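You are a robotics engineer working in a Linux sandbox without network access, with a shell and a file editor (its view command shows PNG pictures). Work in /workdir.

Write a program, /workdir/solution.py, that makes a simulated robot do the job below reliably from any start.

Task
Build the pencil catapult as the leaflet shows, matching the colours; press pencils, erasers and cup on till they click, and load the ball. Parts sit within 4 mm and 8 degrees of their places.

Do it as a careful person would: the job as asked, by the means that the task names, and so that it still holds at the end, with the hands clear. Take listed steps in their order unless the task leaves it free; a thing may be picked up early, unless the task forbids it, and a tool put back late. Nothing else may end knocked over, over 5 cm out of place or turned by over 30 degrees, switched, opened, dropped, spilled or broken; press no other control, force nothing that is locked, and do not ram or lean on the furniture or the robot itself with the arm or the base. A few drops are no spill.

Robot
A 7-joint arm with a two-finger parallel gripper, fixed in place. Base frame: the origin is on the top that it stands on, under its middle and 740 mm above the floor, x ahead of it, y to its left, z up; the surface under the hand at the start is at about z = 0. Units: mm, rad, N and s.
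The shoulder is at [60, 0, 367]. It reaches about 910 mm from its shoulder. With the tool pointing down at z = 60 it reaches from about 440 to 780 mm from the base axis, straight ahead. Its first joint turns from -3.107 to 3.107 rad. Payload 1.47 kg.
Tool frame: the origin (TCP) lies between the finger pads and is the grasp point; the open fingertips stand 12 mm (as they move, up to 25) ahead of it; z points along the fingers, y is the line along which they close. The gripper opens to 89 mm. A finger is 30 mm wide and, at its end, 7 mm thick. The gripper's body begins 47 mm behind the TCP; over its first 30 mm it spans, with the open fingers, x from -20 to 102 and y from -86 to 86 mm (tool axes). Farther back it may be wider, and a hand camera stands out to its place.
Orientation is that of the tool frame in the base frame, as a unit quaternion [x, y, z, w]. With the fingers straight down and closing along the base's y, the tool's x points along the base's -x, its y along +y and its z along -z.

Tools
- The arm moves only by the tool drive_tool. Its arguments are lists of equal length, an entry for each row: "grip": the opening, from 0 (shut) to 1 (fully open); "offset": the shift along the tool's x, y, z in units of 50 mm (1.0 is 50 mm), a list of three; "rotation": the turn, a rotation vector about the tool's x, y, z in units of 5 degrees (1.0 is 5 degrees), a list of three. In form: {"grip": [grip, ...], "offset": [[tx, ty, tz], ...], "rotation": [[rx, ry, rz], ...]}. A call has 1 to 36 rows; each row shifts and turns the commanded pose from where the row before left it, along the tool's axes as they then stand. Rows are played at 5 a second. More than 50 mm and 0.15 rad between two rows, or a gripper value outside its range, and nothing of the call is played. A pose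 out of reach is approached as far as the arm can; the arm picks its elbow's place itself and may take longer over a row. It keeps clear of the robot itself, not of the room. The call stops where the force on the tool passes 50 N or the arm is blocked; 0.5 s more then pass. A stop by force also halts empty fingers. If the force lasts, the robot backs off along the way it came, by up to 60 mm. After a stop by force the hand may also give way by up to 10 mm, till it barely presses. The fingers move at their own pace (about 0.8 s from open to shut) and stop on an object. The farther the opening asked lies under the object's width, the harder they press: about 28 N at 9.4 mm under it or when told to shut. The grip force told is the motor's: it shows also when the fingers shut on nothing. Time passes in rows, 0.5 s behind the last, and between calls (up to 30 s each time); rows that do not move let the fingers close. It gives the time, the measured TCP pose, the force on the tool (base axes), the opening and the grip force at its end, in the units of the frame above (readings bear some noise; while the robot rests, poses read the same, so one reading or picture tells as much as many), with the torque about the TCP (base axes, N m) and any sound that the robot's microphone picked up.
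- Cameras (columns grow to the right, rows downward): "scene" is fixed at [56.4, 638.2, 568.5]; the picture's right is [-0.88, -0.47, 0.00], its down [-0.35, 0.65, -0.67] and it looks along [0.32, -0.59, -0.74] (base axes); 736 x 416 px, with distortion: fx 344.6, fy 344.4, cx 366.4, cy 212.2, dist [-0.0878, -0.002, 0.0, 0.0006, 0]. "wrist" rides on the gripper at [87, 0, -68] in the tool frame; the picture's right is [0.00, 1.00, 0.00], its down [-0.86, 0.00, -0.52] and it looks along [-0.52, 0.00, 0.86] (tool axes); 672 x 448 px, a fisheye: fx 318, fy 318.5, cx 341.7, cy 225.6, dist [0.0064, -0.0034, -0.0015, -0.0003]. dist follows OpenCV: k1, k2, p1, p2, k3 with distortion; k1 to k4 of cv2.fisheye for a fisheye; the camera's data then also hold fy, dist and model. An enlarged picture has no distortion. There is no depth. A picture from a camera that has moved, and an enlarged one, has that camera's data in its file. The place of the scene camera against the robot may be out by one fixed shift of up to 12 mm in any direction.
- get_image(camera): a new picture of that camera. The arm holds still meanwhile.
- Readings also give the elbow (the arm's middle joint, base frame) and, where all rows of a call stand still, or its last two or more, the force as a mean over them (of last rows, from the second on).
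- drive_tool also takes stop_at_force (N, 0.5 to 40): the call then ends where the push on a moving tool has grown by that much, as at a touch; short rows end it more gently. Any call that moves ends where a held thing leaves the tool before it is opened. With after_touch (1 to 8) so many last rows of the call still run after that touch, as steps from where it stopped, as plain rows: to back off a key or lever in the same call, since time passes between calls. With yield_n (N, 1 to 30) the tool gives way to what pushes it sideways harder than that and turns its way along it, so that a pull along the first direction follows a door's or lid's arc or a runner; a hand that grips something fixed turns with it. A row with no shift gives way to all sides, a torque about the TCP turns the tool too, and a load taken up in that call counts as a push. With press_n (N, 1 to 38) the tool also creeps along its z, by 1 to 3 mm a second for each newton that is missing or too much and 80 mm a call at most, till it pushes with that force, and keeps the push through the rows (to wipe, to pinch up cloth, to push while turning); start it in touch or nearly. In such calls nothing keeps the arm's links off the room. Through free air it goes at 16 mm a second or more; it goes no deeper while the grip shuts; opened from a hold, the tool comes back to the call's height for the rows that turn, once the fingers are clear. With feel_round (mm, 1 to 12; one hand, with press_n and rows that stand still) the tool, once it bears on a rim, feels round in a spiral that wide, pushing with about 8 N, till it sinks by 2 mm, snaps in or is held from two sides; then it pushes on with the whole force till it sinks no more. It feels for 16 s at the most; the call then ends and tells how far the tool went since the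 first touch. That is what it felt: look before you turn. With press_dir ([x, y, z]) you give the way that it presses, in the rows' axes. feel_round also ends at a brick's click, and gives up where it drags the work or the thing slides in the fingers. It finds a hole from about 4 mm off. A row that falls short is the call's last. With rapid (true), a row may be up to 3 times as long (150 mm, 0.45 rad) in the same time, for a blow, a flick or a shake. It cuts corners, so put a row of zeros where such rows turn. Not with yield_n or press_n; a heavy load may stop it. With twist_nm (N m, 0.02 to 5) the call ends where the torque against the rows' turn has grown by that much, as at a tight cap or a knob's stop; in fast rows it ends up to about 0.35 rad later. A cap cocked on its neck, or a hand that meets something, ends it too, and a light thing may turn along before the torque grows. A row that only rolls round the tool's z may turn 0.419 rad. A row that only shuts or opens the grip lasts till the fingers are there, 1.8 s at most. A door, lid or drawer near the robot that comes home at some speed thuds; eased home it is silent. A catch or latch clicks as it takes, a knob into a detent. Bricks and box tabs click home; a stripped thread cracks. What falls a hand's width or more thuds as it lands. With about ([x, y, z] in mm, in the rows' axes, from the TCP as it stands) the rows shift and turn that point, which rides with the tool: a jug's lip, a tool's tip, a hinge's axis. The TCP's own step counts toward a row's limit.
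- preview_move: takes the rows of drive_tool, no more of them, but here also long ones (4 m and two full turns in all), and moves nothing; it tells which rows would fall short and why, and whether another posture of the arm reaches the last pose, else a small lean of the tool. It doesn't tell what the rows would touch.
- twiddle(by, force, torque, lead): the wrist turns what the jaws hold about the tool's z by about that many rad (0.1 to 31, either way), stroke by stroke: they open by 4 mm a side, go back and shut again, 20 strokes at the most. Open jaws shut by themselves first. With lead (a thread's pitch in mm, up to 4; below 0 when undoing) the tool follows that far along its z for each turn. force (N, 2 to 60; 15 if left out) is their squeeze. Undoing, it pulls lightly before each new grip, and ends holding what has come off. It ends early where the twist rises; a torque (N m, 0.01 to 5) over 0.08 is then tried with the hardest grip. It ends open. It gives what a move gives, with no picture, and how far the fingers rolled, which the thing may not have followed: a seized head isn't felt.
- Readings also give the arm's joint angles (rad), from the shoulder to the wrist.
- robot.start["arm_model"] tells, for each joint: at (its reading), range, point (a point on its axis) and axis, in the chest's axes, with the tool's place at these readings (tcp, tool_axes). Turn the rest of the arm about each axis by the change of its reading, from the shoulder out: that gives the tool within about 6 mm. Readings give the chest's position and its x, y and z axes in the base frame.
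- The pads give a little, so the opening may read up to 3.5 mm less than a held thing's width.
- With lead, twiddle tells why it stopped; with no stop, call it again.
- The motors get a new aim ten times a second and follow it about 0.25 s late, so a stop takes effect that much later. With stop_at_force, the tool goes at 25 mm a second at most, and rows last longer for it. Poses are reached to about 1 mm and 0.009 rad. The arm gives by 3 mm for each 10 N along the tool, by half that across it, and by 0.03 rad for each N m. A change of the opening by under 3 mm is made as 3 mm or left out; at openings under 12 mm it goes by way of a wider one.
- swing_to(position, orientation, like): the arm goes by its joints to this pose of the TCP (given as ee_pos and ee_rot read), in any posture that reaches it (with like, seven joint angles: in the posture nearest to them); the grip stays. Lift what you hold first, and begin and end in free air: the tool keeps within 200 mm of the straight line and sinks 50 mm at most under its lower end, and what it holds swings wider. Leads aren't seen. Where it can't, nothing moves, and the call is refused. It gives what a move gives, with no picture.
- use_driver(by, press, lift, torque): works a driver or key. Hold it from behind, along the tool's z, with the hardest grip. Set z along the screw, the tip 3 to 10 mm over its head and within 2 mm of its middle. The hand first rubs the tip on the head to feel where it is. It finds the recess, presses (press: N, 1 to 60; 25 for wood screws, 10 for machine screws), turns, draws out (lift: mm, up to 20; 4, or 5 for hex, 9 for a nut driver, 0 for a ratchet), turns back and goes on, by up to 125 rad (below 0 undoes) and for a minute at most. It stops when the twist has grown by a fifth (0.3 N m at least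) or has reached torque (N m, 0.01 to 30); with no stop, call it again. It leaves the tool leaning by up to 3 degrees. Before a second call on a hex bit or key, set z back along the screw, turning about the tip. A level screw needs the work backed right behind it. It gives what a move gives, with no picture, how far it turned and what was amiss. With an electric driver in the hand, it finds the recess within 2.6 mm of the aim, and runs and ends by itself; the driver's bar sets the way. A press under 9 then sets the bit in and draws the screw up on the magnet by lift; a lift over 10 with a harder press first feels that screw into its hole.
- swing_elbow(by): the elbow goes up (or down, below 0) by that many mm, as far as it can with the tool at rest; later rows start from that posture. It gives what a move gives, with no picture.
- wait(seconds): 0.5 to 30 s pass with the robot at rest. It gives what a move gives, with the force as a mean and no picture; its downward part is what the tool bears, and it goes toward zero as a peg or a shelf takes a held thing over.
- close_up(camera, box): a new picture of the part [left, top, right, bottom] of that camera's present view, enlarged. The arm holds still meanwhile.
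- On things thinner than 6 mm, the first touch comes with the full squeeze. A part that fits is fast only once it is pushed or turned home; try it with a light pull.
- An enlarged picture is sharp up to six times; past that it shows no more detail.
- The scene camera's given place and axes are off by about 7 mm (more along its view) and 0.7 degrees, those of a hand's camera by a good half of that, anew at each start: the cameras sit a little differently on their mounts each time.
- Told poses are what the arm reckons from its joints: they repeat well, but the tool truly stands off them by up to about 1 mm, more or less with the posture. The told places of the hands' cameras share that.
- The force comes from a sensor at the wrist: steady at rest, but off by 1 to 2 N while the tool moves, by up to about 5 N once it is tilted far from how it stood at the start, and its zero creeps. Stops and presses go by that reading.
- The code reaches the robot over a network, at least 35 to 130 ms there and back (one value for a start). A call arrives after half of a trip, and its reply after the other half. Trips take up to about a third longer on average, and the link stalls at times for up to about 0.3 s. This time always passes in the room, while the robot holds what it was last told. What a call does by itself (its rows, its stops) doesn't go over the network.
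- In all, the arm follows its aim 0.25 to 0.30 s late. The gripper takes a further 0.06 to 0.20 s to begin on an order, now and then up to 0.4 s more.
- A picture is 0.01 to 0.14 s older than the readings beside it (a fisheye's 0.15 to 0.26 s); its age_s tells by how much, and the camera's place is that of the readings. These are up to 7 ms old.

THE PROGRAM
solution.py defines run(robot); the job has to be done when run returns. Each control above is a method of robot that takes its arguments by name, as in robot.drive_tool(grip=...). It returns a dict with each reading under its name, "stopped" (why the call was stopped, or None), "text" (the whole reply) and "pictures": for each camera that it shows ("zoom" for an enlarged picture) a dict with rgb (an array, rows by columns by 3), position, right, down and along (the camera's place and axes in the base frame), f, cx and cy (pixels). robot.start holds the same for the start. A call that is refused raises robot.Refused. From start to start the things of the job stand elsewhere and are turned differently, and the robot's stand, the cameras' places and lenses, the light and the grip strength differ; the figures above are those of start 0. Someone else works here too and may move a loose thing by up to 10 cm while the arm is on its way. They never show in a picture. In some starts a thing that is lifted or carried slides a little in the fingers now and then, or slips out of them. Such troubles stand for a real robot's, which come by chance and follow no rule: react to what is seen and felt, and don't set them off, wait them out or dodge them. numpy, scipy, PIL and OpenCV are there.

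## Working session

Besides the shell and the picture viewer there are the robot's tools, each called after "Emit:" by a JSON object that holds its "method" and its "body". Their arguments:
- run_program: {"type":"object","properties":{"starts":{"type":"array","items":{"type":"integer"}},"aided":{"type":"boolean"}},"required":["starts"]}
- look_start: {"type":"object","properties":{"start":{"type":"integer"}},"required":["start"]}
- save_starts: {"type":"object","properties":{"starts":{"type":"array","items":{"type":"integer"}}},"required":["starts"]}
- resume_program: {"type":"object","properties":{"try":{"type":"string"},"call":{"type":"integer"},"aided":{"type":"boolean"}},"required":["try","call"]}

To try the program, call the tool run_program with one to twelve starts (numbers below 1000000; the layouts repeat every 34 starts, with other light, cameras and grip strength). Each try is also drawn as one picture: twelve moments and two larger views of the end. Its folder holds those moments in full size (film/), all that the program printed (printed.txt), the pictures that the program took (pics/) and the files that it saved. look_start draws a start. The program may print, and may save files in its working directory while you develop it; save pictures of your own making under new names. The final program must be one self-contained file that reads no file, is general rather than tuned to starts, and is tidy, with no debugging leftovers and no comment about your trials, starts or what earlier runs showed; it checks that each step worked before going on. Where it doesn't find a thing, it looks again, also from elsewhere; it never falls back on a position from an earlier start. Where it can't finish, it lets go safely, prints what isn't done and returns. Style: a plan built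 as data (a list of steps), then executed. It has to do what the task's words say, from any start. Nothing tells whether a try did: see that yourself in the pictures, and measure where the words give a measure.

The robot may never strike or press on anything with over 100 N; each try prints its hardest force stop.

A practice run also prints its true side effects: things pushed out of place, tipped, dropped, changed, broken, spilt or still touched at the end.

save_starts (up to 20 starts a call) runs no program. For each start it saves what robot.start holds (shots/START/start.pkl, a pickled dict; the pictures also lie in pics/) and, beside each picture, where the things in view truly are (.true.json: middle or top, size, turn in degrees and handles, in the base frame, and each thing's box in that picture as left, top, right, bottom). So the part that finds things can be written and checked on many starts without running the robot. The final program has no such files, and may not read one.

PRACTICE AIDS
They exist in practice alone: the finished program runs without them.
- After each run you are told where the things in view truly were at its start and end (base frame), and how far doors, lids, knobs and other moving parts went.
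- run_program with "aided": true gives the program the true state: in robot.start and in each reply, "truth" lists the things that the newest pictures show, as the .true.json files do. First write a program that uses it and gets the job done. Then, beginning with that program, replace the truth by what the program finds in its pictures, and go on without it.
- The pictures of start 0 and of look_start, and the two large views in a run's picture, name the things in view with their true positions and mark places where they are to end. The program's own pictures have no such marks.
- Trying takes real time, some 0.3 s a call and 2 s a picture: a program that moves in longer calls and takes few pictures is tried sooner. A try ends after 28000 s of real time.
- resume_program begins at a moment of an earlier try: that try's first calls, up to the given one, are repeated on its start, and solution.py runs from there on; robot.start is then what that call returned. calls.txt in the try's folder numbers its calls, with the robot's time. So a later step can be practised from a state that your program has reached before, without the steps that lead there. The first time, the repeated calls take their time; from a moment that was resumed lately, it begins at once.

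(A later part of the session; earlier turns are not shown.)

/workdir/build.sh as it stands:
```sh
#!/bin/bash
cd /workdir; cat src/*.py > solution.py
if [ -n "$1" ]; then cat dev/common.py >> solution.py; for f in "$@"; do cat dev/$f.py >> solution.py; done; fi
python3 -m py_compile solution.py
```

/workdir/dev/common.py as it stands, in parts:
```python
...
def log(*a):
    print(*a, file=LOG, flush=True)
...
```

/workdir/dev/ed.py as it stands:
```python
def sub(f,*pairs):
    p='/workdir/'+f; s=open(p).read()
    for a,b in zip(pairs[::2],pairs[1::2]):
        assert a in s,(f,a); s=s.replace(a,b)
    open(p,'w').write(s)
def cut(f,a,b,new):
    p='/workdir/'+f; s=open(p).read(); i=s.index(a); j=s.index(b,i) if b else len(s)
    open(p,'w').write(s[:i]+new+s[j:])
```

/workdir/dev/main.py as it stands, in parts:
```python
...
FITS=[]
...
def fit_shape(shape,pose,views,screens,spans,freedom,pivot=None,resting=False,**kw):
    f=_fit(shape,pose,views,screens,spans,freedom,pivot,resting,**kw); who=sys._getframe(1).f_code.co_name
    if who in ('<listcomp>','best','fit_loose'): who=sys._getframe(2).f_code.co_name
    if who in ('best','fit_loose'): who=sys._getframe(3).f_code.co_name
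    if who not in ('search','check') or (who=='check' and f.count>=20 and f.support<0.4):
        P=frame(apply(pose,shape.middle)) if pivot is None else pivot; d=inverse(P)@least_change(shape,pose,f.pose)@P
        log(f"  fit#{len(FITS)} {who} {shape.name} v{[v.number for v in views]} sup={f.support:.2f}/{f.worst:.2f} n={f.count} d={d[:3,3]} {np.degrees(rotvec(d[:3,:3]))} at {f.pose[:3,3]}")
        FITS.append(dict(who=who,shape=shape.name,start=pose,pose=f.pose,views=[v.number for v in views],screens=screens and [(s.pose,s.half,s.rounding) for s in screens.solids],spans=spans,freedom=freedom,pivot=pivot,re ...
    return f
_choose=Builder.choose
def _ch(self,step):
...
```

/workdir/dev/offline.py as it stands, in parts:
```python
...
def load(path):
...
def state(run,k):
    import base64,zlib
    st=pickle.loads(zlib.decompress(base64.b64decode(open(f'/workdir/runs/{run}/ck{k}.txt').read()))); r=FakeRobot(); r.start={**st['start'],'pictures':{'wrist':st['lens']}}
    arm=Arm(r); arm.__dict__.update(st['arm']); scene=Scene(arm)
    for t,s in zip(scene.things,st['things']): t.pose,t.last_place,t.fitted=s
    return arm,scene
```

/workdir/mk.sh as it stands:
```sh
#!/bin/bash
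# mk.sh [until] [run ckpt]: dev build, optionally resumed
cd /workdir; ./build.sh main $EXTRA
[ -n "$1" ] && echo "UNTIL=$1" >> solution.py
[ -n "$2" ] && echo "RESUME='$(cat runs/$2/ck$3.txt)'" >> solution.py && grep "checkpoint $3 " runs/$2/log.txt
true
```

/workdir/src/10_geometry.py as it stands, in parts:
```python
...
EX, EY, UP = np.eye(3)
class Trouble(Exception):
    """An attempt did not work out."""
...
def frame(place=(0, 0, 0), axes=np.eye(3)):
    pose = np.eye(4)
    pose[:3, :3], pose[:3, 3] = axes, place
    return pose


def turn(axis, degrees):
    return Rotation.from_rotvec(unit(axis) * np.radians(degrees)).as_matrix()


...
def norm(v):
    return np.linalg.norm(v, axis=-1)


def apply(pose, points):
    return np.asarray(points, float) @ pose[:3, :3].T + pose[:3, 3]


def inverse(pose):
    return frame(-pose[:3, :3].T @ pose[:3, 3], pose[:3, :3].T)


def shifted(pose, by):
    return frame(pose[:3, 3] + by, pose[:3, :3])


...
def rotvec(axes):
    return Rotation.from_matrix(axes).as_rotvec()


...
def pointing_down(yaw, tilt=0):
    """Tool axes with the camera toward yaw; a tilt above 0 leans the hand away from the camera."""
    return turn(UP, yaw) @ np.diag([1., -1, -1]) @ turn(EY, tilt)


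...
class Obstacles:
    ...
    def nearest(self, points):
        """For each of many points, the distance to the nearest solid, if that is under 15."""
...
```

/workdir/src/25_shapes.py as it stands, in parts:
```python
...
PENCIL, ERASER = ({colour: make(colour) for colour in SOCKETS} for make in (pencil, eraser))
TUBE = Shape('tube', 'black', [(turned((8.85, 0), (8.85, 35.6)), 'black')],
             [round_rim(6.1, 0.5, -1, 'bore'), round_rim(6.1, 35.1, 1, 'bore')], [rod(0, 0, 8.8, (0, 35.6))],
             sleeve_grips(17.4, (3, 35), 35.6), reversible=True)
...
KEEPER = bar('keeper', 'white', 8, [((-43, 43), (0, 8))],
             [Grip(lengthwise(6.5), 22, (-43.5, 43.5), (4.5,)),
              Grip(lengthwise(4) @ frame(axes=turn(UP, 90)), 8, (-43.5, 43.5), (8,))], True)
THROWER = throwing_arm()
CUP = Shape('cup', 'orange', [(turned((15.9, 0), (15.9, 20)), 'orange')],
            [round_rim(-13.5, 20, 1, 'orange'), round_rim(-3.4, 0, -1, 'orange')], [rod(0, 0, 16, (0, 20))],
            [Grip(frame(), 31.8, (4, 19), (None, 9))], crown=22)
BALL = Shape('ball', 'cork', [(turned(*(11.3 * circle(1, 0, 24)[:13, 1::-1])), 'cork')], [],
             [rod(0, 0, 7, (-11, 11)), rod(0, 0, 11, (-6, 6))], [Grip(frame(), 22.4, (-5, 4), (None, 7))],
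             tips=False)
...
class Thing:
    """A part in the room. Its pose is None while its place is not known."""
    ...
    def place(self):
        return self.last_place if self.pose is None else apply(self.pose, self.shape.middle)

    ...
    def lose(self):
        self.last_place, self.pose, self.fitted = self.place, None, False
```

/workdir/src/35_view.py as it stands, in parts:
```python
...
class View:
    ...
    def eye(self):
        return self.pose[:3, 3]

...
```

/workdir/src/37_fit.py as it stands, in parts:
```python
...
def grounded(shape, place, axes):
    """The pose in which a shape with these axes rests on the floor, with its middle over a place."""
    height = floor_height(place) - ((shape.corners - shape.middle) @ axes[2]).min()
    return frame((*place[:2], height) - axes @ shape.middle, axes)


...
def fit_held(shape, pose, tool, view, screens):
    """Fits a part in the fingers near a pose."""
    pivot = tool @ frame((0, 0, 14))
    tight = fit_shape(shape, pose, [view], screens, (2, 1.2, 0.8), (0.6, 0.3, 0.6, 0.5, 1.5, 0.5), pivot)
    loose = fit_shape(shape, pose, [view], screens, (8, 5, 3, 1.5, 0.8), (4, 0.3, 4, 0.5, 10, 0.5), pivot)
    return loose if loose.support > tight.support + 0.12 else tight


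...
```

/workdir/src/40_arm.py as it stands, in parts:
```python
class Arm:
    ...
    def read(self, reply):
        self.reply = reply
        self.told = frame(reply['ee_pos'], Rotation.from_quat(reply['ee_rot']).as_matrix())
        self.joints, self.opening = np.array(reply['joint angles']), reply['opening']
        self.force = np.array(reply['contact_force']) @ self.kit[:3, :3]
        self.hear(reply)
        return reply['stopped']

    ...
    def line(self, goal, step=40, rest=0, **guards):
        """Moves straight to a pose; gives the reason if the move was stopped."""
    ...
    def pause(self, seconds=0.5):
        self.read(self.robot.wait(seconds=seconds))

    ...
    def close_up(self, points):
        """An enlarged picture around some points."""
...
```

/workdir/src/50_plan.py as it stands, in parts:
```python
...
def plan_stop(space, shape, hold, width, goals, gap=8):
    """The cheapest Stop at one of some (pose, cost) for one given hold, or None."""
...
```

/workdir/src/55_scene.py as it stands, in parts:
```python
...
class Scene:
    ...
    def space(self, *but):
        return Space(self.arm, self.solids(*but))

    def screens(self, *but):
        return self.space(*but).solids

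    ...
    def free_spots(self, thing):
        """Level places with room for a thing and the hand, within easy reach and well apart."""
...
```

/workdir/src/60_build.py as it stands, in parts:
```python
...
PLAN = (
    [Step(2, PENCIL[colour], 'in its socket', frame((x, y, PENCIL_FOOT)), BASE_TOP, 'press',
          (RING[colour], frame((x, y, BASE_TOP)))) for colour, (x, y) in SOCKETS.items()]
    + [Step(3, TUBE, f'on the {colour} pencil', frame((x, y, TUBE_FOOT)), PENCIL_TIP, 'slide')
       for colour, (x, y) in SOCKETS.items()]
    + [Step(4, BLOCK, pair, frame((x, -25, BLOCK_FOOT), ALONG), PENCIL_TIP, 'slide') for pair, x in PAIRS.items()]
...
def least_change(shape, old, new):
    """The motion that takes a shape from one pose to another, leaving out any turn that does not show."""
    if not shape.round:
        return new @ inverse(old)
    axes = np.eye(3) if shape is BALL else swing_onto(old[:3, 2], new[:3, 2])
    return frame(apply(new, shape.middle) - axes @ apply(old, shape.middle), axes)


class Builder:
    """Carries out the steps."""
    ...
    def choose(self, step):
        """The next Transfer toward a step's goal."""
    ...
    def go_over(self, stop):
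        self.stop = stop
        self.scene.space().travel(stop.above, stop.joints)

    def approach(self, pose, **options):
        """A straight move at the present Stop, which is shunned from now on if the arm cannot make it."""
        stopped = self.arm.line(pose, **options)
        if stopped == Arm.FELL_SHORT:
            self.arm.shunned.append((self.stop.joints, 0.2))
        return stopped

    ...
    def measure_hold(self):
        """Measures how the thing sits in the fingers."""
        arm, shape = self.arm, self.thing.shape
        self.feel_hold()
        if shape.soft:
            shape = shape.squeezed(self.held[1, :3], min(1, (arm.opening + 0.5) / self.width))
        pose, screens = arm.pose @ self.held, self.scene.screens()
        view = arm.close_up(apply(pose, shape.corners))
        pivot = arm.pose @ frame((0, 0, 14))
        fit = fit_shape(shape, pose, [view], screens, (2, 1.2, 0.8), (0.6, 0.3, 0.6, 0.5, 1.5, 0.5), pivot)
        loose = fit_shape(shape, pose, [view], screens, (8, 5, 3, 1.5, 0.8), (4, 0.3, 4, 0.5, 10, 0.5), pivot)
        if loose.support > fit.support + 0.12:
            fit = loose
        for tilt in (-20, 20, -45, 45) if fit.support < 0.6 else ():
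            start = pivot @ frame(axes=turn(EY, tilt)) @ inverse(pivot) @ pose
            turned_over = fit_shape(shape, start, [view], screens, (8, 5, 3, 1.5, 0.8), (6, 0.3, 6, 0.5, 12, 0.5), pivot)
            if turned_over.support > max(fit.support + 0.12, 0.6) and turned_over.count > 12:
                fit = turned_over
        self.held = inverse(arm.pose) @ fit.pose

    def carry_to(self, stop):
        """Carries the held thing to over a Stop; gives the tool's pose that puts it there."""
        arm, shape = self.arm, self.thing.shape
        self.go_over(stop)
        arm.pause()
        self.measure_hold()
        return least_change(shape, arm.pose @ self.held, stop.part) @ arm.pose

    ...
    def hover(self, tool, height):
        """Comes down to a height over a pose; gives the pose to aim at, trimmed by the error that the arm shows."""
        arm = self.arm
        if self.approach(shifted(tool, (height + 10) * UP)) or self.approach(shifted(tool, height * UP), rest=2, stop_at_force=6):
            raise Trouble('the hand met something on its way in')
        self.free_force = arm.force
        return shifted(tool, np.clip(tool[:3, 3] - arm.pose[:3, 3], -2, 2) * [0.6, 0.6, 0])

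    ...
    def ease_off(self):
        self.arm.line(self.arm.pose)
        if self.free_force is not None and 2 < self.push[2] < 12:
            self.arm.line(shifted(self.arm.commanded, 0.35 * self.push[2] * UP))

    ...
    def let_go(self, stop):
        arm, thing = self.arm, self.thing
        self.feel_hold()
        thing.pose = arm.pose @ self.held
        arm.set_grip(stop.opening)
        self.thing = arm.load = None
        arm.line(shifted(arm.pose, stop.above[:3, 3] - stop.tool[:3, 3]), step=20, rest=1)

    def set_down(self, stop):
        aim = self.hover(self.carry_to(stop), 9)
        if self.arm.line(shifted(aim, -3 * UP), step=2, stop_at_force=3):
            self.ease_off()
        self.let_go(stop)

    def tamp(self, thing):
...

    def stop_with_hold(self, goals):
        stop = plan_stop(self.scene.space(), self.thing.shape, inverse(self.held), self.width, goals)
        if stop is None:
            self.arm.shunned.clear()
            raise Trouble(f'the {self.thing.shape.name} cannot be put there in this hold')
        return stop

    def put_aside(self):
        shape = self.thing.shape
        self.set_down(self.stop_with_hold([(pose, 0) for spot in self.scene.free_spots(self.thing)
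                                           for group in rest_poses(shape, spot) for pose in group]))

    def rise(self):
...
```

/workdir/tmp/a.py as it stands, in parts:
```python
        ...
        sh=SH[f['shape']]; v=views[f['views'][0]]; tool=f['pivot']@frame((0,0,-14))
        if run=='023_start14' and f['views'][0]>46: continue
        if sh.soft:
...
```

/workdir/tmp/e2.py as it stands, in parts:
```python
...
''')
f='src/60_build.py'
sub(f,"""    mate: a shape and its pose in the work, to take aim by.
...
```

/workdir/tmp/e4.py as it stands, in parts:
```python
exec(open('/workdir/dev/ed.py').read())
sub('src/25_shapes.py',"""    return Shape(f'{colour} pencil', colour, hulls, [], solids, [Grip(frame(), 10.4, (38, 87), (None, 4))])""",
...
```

```bash
cd /workdir; cat > tmp/e.py <<'EOF'
exec(open('/workdir/dev/ed.py').read())
cut('src/60_build.py',"        view = arm.close_up(apply(pose, shape.corners))\n        pivot","    def carry_to",'''        corners = apply(pose, shape.corners)
        fit = fit_held(shape, pose, arm.pose, arm.close_up(corners), screens)
        if fit.support < 0.72:
            view = arm.close_up(np.vstack([corners, corners - 35 * UP]))
            for sideways in ((0,), (-12, 0, 12))[:1 + (fit.support < 0.5)]:
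                slid = fit_slid(shape, pose, arm.pose, view, screens, sideways)
                if (slid.support > max(fit.support + 0.15, 0.65) and slid.count > 12
                        and norm(apply(slid.pose, shape.corners) - corners).max() > 6):
                    fit = slid
        self.held = inverse(arm.pose) @ fit.pose
        arm.load = apply(self.held, shape.skin)

''')
sub('src/60_build.py',
'''        if self.approach(shifted(tool, (height + 10) * UP)) or self.approach(shifted(tool, height * UP), rest=2, stop_at_force=6):
''','''        start = np.clip(arm.pose[2, 3] - tool[2, 3], height + 8, height + 32)
        if self.approach(shifted(tool, start * UP)) or self.approach(shifted(tool, height * UP), rest=2, stop_at_force=6):
''',
'''        aim = self.hover(self.carry_to(stop), 9)
        if self.arm.line(shifted(aim, -3 * UP), step=2, stop_at_force=3):
            self.ease_off()
        self.let_go(stop)
''','''        arm, tool = self.arm, self.carry_to(stop)
        try:
            arm.line(shifted(self.hover(tool, 9), -3 * UP), step=2, stop_at_force=3)
        except Trouble:
            if norm(arm.pose[:3, 3] - tool[:3, 3]) > 38:
                raise
        self.ease_off()
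        self.let_go(stop)
''',
'''        shape = self.thing.shape
        self.set_down(self.stop_with_hold([(pose, 0) for spot in self.scene.free_spots(self.thing)
                                           for group in rest_poses(shape, spot) for pose in group]))
''','''        """Sets the held thing down on a free spot: at rest if the hold allows, or else as low as it can."""
        shape, spots = self.thing.shape, self.scene.free_spots(self.thing)
        stop = self.stop_with_hold([(pose, 0) for spot in spots for group in rest_poses(shape, spot) for pose in group])
        if stop is None:
            poses = [grounded(shape, spot, pointing_down(yaw, tilt) @ self.held[:3, :3])
                     for spot in spots for yaw in range(0, 360, 45) for tilt in range(-60, 61, 20)]
            goals = [(shifted(pose, lift * UP), (apply(pose, shape.middle)[2] + 3 * lift) / 5)
                     for pose in poses for lift in (0, 12)]
            stop = self.stop_with_hold(goals, replace(shape, spins=1, reversible=False))
        self.set_down(stop)
''',
'''    def stop_with_hold(self, goals):
        stop = plan_stop(self.scene.space(), self.thing.shape, inverse(self.held), self.width, goals)
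        if stop is None:
            self.arm.shunned.clear()
            raise Trouble(f'the {self.thing.shape.name} cannot be put there in this hold')
        return stop
''','''    def stop_with_hold(self, goals, shape=None):
        return plan_stop(self.scene.space(), shape or self.thing.shape, inverse(self.held), self.width, goals)
''',
'''        arm, shape = self.arm, self.thing.shape
        self.go_over(stop)
        arm.pause()
''','''        arm, shape = self.arm, self.thing.shape
        if stop is None:
            arm.shunned.clear()
            raise Trouble(f'the {shape.name} cannot be put there in this hold')
        self.go_over(stop)
        arm.pause()
''')
sub('dev/common.py',"""    if who in ('<listcomp>','best','fit_loose'): who=sys._getframe(2).f_code.co_name
    if who in ('best','fit_loose'): who=sys._getframe(3).f_code.co_name
    if who not in ('search','check') or""","""    k=1
    while who in ('<listcomp>','best','fit_loose','fit_held'): k+=1; who=sys._getframe(k).f_code.co_name
    if who not in ('search','check','fit_slid') or""",
"_choose=Builder.choose","""_fs=fit_slid
def fit_slid(shape,pose,tool,view,screens,sideways):
    f=_fs(shape,pose,tool,view,screens,sideways); P=tool@frame((0,0,14)); d=inverse(P)@least_change(shape,pose,f.pose)@P
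    log(f"  fit#{len(FITS)} SLID {shape.name} v{view.number} sup={f.support:.2f} n={f.count} d={d[:3,3]} {np.degrees(rotvec(d[:3,:3]))}")
    FITS.append(dict(who='slid',shape=shape.name,start=pose,pose=f.pose,views=[view.number],screens=screens and [(s.pose,s.half,s.rounding) for s in screens.solids],pivot=P))
    return f
_choose=Builder.choose""")
EOF
python3 tmp/e.py; cat src/10_geometry.py | sed -n 1,175p | grep -n "def \|class " ; cat dev/detect.py | head -20; ls tmp/det*
```

```text
22:class Trouble(Exception):
28:def frame(place=(0, 0, 0), axes=np.eye(3)):
34:def turn(axis, degrees):
38:def unit(v):
43:def norm(v):
47:def apply(pose, points):
51:def inverse(pose):
55:def shifted(pose, by):
59:def nudge(six):
64:def rotvec(axes):
68:def angle(a, b):
72:def swing_onto(a, b):
80:def pointing_down(yaw, tilt=0):
85:def circle(radius, z, count=32, x=0, y=0):
91:class Solid:
98:    def moved(self, pose):
101:    def grown(self, by):
104:    def skin(self, spacing):
116:def box(x, y, z, colour='', rounding=0):
121:def rod(x, y, radius, z, colour=''):
125:class Obstacles:
128:    def __init__(self, solids):
135:    def local(self, points, some=slice(None)):
138:    def distances(self, points, some=slice(None)):
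146:    def nearest(self, points):
156:    def clearance(self, points, radii=0., enough=15.):
163:    def free_share(self, eye, points):
172:    def hides(self, eye, points, short=1.5):
exec(open('/workdir/dev/offline.py').read())
import json,time
NAMES={'black spacer tube':'tube','notched bearing block':'block','white keeper bar':'keeper','throwing arm':'throwing arm','cork ball':'ball','orange throwing cup':'cup'}
def truth(s):
    out=[]
    for f in glob.glob(f'/workdir/shots/{s%34}/pics/*.true.json'):
        for t in json.load(open(f))['things']:
            n=t['name']; n=NAMES.get(n) or (n.replace('jumbo ','').replace('cap ','') if 'pencil' in n or 'eraser' in n else None)
            m=np.array(t['centre'],float)
            if n and not any(n==a and norm(m-b)<3 for a,b,_ in out): out.append((n,m,t))
    return out
def survey(s):
    run=[r for r in (f'/workdir/runs/{p}_start{s}' for p in SURV) if os.path.exists(r+'/rec.pkl')][0]
    arm,views,d=load(run)
    k0=[k for k,v in enumerate(views) if v.clock>0 and norm(v.eye-(0,-25,52))<230][0]; views=views[k0:]; vs=views[:4]
    arm.camera_error=np.eye(4); calibrate(arm,vs); calibrate(arm,vs,True)
    arm.told=d['views'][-1]['tool']
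    return arm,[v for v in views if v.fisheye],d
SURV=os.environ.get('SURV','022 021 020 011').split()
def detect(s):
tmp/det.py
tmp/det0.pkl
tmp/det1.pkl
tmp/det10.pkl
tmp/det11.pkl
tmp/det12.pkl
tmp/det13.pkl
tmp/det2.pkl
tmp/det3.pkl
tmp/det4.pkl
tmp/det5.pkl
tmp/det6.pkl
tmp/det7.pkl
tmp/det8.pkl
tmp/det9.pklTraceback (most recent call last):
  File "/workdir/tmp/e.py", line 66, in <module>
    sub('dev/common.py',"""    if who in ('<listcomp>','best','fit_loose'): who=sys._getframe(2).f_code.co_name
    ~~~^^^^^^^^^^^^^^^^^^^^^^^^^^^^^^^^^^^^^^^^^^^^^^^^^^^^^^^^^^^^^^^^^^^^^^^^^^^^^^^^^^^^^^^^^^^^^^^^^^^^^^^^
        if who in ('best','fit_loose'): who=sys._getframe(3).f_code.co_name
        ^^^^^^^^^^^^^^^^^^^^^^^^^^^^^^^^^^^^^^^^^^^^^^^^^^^^^^^^^^^^^^^^^^^
    ...<8 lines>...
        return f
        ^^^^^^^^
    _choose=Builder.choose""")
    ^^^^^^^^^^^^^^^^^^^^^^^^^^
  File "<string>", line 4, in sub
AssertionError: ('dev/common.py', "    if who in ('<listcomp>','best','fit_loose'): who=sys._getframe(2).f_code.co_name\n    if who in ('best','fit_loose'): who=sys._getframe(3).f_code.co_name\n    if who not in ('search','check') or")
```

```bash
cd /workdir; python3 - <<'EOF'
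exec(open('/workdir/dev/ed.py').read())
cut('dev/common.py',"    if who in ('<listcomp>'","        P=frame(","""    k=1
    while who in ('<listcomp>','best','fit_loose','fit_held'): k+=1; who=sys._getframe(k).f_code.co_name
    if who not in ('search','check','fit_slid') or (who=='check' and f.count>=20 and f.support<0.4):
""")
sub('dev/common.py',"_choose=Builder.choose","""_fs=fit_slid
def fit_slid(shape,pose,tool,view,screens,sideways):
    f=_fs(shape,pose,tool,view,screens,sideways); P=tool@frame((0,0,14)); d=inverse(P)@least_change(shape,pose,f.pose)@P
    log(f"  fit#{len(FITS)} SLID {shape.name} v{view.number} sup={f.support:.2f} n={f.count} d={d[:3,3]} {np.degrees(rotvec(d[:3,:3]))}")
    FITS.append(dict(who='slid',shape=shape.name,start=pose,pose=f.pose,views=[view.number],screens=screens and [(s.pose,s.half,s.rounding) for s in screens.solids],pivot=P))
    return f
_choose=Builder.choose""")
EOF
cat > dev/mc.py <<'EOF'
# Monte Carlo of dropped parts through the planner: mc.py seed0 seed1
exec(open('/workdir/dev/offline.py').read())
import time
RUNS=[f'023_start{s}' for s in (2,3,4,5,10,13,15,16,17,18)]+[f'021_start{s}' for s in (0,1,6,7,8,9,11)]
def sample_drop(seed):
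    rng=np.random.default_rng(seed); run=RUNS[seed%len(RUNS)]; k=int(rng.integers(19)); step=PLAN[k]; shape=step.shape
    arm,scene=state(run,k); arm.shunned=[]; arm.joints=np.array([1,0.3,0,2.2,0,0.8,0.]); arm.load=None
    scene.find=scene.inspect=lambda t: None
    loose=[t for t in scene.things if t.shape is shape and not t.fitted and t.pose is not None]
    if not loose: return None
    thing=min(loose,key=lambda t: norm(t.place-step.goal[:3,3])); s=rng.choice([0,1,rng.random()],p=[.35,.2,.45])
    xy=(thing.place*(1-s)+step.goal[:3,3]*s)[:2]+rng.normal(0,22,2)
    yaw=turn(UP,rng.uniform(0,360))
    if shape is BALL: axes=np.eye(3)
    elif shape is THROWER: axes=yaw@turn(EX,rng.choice([0,0,180]))
    elif shape.round: axes=yaw@turn(EY,90 if shape in PENCIL.values() else rng.choice([0,180,90,90,90]) if shape in (TUBE,CUP) else rng.choice([0,90,90,90]))
    else: axes=yaw@turn(EX,rng.choice([0,180] if shape is KEEPER else [0,0,90,180,270]))
    around=scene.screens(thing)
    for r in np.arange(0,120,1.5):
        for a in rng.permutation(12):
            p=np.r_[xy+r*np.array([np.cos(a*np.pi/6),np.sin(a*np.pi/6)]),0]; pose=grounded(shape,p,axes)
            if around.nearest(apply(pose,shape.skin)).min()>-0.5:
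                thing.pose=pose; scene.things=[t for t in scene.things if t.pose is not None and (t is thing or t.shape is not shape or t.fitted)]+[Thing(shape,t.pose,None,True) for t in loose if t is not thing]
                return run,k,arm,scene,thing
def solve(seed):
    S=sample_drop(seed)
    if S is None: return
    run,k,arm,scene,thing=S; b=Builder(arm,scene); t=time.time(); txt=f"{seed} {run} {thing.shape.name} {thing.place.round()} z{thing.pose[:3,2].round(1)} x{thing.pose[:3,0].round(1)}"; n=0
    for n in range(5):
        try: p=b.choose(PLAN[k])
        except Trouble: print('FAIL',n,txt,f'{time.time()-t:.0f}s',flush=True); return
        thing.pose=p.place.part; arm.joints=p.place.joints
        if p.last: break
    print('ok',n,txt,f'{time.time()-t:.0f}s',flush=True)
if __name__=='__main__':
    for s in (range(int(sys.argv[1]),int(sys.argv[2])) if len(sys.argv)==3 else map(int,sys.argv[1].split(','))): solve(s)
EOF
export OMP_NUM_THREADS=1; (timeout 560 python3 dev/mc.py 0 80 > tmp/o1 2>&1 &  timeout 560 python3 dev/mc.py 100 180 > tmp/o2 2>&1; wait); cat tmp/o1 tmp/o2 | cut -d' ' -f1,2 | sort | uniq -c; grep -h -v '^ok' tmp/o1 tmp/o2
```

```text
     14 FAIL 0
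     76 ok 0
     35 ok 1
FAIL 0 32 021_start9 red eraser [-19. -10.  46.] z[0. 0. 1.] x[ 1.  -0.2  0. ] 77s
FAIL 0 40 023_start15 throwing arm [-38. -73.  35.] z[-0. -0. -1.] x[ 0.9 -0.5  0. ] 6s
FAIL 0 43 023_start18 block [  5. 165.  20.] z[ 0. -0. -1.] x[0.2 1.  0. ] 14s
FAIL 0 44 021_start0 keeper [-8. -2. 32.] z[0. 0. 1.] x[ 0.6 -0.8  0. ] 10s
FAIL 0 50 021_start11 green eraser [ 5. 40. 36.] z[-0.6 -0.8  0. ] x[-0. -0. -1.] 58s
FAIL 0 101 021_start11 tube [  97. -213.   20.] z[ 0.9 -0.5  0. ] x[ 0. -0. -1.] 68s
FAIL 0 106 023_start10 throwing arm [-55.  66.  35.] z[ 0. -0. -1.] x[0.6 0.8 0. ] 3s
FAIL 0 122 023_start5 red eraser [-13. -19.  36.] z[-1. -0.  0.] x[-0. -0. -1.] 63s
FAIL 0 128 023_start18 blue eraser [ 48. -19.  36.] z[-0.9 -0.5  0. ] x[-0. -0. -1.] 69s
FAIL 0 131 021_start6 block [24. 24. 37.] z[-0. -0. -1.] x[ 1.  -0.1  0. ] 18s
FAIL 0 134 021_start9 green eraser [ 24. -11.  36.] z[ 0.3 -1.   0. ] x[ 0. -0. -1.] 69s
FAIL 0 137 023_start3 block [-24. -38.  39.] z[-0.2 -1.  -0. ] x[-1.   0.2  0. ] 17s
FAIL 0 143 023_start16 cup [11. 49. 44.] z[ 0.7 -0.7  0. ] x[ 0. -0. -1.] 17s
FAIL 0 145 023_start18 block [ -8. 165.  20.] z[-0.  0. -1.] x[-0.4 -0.9  0. ] 13sTraceback (most recent call last):
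  File "<stdin>", line 2, in <module>
  File "<string>", line 7, in cut
ValueError: substring not found
```

```bash
cd /workdir; grep -n "who" dev/common.py | cut -c1-170; grep -h "^ok" tmp/o1 tmp/o2 | awk '{print $NF}' | tr -d s | sort -n | tail -12 | tr '\n' ' '; grep -h "^ok" tmp/o1 tmp/o2 | grep block
```

```text
18 18 22 24 24 25 27 29 30 31 33 35 ok 1 1 023_start3 block [   4. -185.   22.] z[0.5 0.9 0. ] x[-0.9  0.5  0. ] 5s
ok 1 6 023_start15 block [19. -3. 39.] z[0.9 0.5 0. ] x[-0.5  0.9  0. ] 4s
ok 1 9 023_start18 block [  43. -109.   39.] z[ 0.5  0.9 -0. ] x[ 0.9 -0.5  0. ] 5s
ok 0 25 023_start17 block [ -0. 175.  20.] z[0. 0. 1.] x[0.4 0.9 0. ] 0s
ok 1 46 021_start6 block [  41. -231.   22.] z[-0.5  0.9 -0. ] x[0.9 0.5 0. ] 7s
ok 0 58 023_start16 block [ -6. 188.  20.] z[0. 0. 1.] x[0.6 0.8 0. ] 0s
ok 0 61 021_start0 block [  7. -33.  37.] z[0. 0. 1.] x[ 1. -0.  0.] 0s
ok 1 62 021_start1 block [ 50. -38.  37.] z[-0. -0. -1.] x[ 0.9 -0.4  0. ] 8s
ok 1 63 021_start6 block [106. -23.  22.] z[ 0.9 -0.5  0. ] x[0.5 0.9 0. ] 6s
ok 1 64 021_start7 block [ 39. 234.  22.] z[-0.5  0.9 -0. ] x[0.9 0.5 0. ] 7s
ok 0 102 023_start2 block [  4. -98.  37.] z[0. 0. 1.] x[-1.   0.2  0. ] 0s
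ok 0 111 023_start18 block [-45. -31.  37.] z[0. 0. 1.] x[0.8 0.6 0. ] 0s
ok 1 119 023_start2 block [ 32. -71.  39.] z[-0.1  1.  -0. ] x[1.  0.1 0. ] 5s
ok 1 125 023_start15 block [ 18. -44.  39.] z[ 1.   0.2 -0. ] x[ 0.2 -1.   0. ] 5s
ok 0 127 023_start17 block [ 39. 153.  20.] z[0. 0. 1.] x[-0.9 -0.5  0. ] 0s
ok 1 133 021_start8 block [-54.   7.  39.] z[-1.   0.1 -0. ] x[0.1 1.  0. ] 7s
ok 1 135 021_start11 block [-15. 197.  22.] z[ 0.9 -0.4  0. ] x[0.4 0.9 0. ] 6s
ok 1 139 023_start5 block [   5. -197.   22.] z[ 0.5 -0.9  0. ] x[0.9 0.5 0. ] 5s
ok 0 150 021_start8 block [  5. -29.  37.] z[0. 0. 1.] x[-0.1 -1.   0. ] 0s
```

```bash
cd /workdir; python3 - <<'EOF'
exec(open('/workdir/dev/ed.py').read())
cut('dev/main.py',"    if who in ('<listcomp>'","        P=frame(","""    k=1
    while who in ('<listcomp>','best','fit_loose','fit_held'): k+=1; who=sys._getframe(k).f_code.co_name
    if who not in ('search','check','fit_slid') or (who=='check' and f.count>=20 and f.support<0.4):
""")
sub('dev/main.py',"_choose=Builder.choose","""_fs=fit_slid
def fit_slid(shape,pose,tool,view,screens,sideways):
    f=_fs(shape,pose,tool,view,screens,sideways); P=tool@frame((0,0,14)); d=inverse(P)@least_change(shape,pose,f.pose)@P
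    log(f"  fit#{len(FITS)} SLID {shape.name} v{view.number} sup={f.support:.2f} n={f.count} d={d[:3,3]} {np.degrees(rotvec(d[:3,:3]))}")
    FITS.append(dict(who='slid',shape=shape.name,start=pose,pose=f.pose,views=[view.number],screens=screens and [(s.pose,s.half,s.rounding) for s in screens.solids],pivot=P))
    return f
_choose=Builder.choose""")
EOF
cat > tmp/b.py <<'EOF'
exec(open('/workdir/dev/offline.py').read())
import time
# start 12's dropped pencil, and put_aside fallback
arm,views,d=load('/workdir/runs/023_start12'); arm,scene=state('023_start12',2); arm.shunned=[]
for t,p in zip(scene.things,d['things']): t.pose=p
scene.find=scene.inspect=lambda t: None; arm.joints=np.array([1,0.3,0,2.2,0,0.8,0.]); b=Builder(arm,scene)
for n in range(3):
    t=time.time(); p=b.choose(PLAN[2]); print(p.thing.place,p.last,p.cost,time.time()-t); p.thing.pose=p.place.part
    if p.last: break
arm,scene=state('023_start14',3); arm.shunned=[]; b=Builder(arm,scene); arm.joints=np.array([1,0.3,0,2.2,0,0.8,0.])
p=b.choose(PLAN[3]); b.thing,b.width,b.held=p.thing,p.width,inverse(p.pick.tool)@p.pick.part; p.thing.lose()
b.set_down=lambda s: print(s and (s.part.round(2),s.tool[:3,2])); t=time.time(); b.put_aside(); print(time.time()-t)
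EOF
python3 tmp/b.py; ./mk.sh
```

```text
[ -26.38 -176.03   16.73] False 12.81930119579152 7.729015588760376
[-260.    250.      5.35] True 6.950743760578622 0.41896533966064453
(array([[   0.  ,   -1.  ,   -0.  , -155.  ],
       [   0.57,    0.  ,   -0.82,  457.27],
       [   0.82,   -0.  ,    0.57,    4.38],
       [   0.  ,    0.  ,    0.  ,    1.  ]]), array([ 0.  ,  0.64, -0.77]))
0.1727302074432373
```

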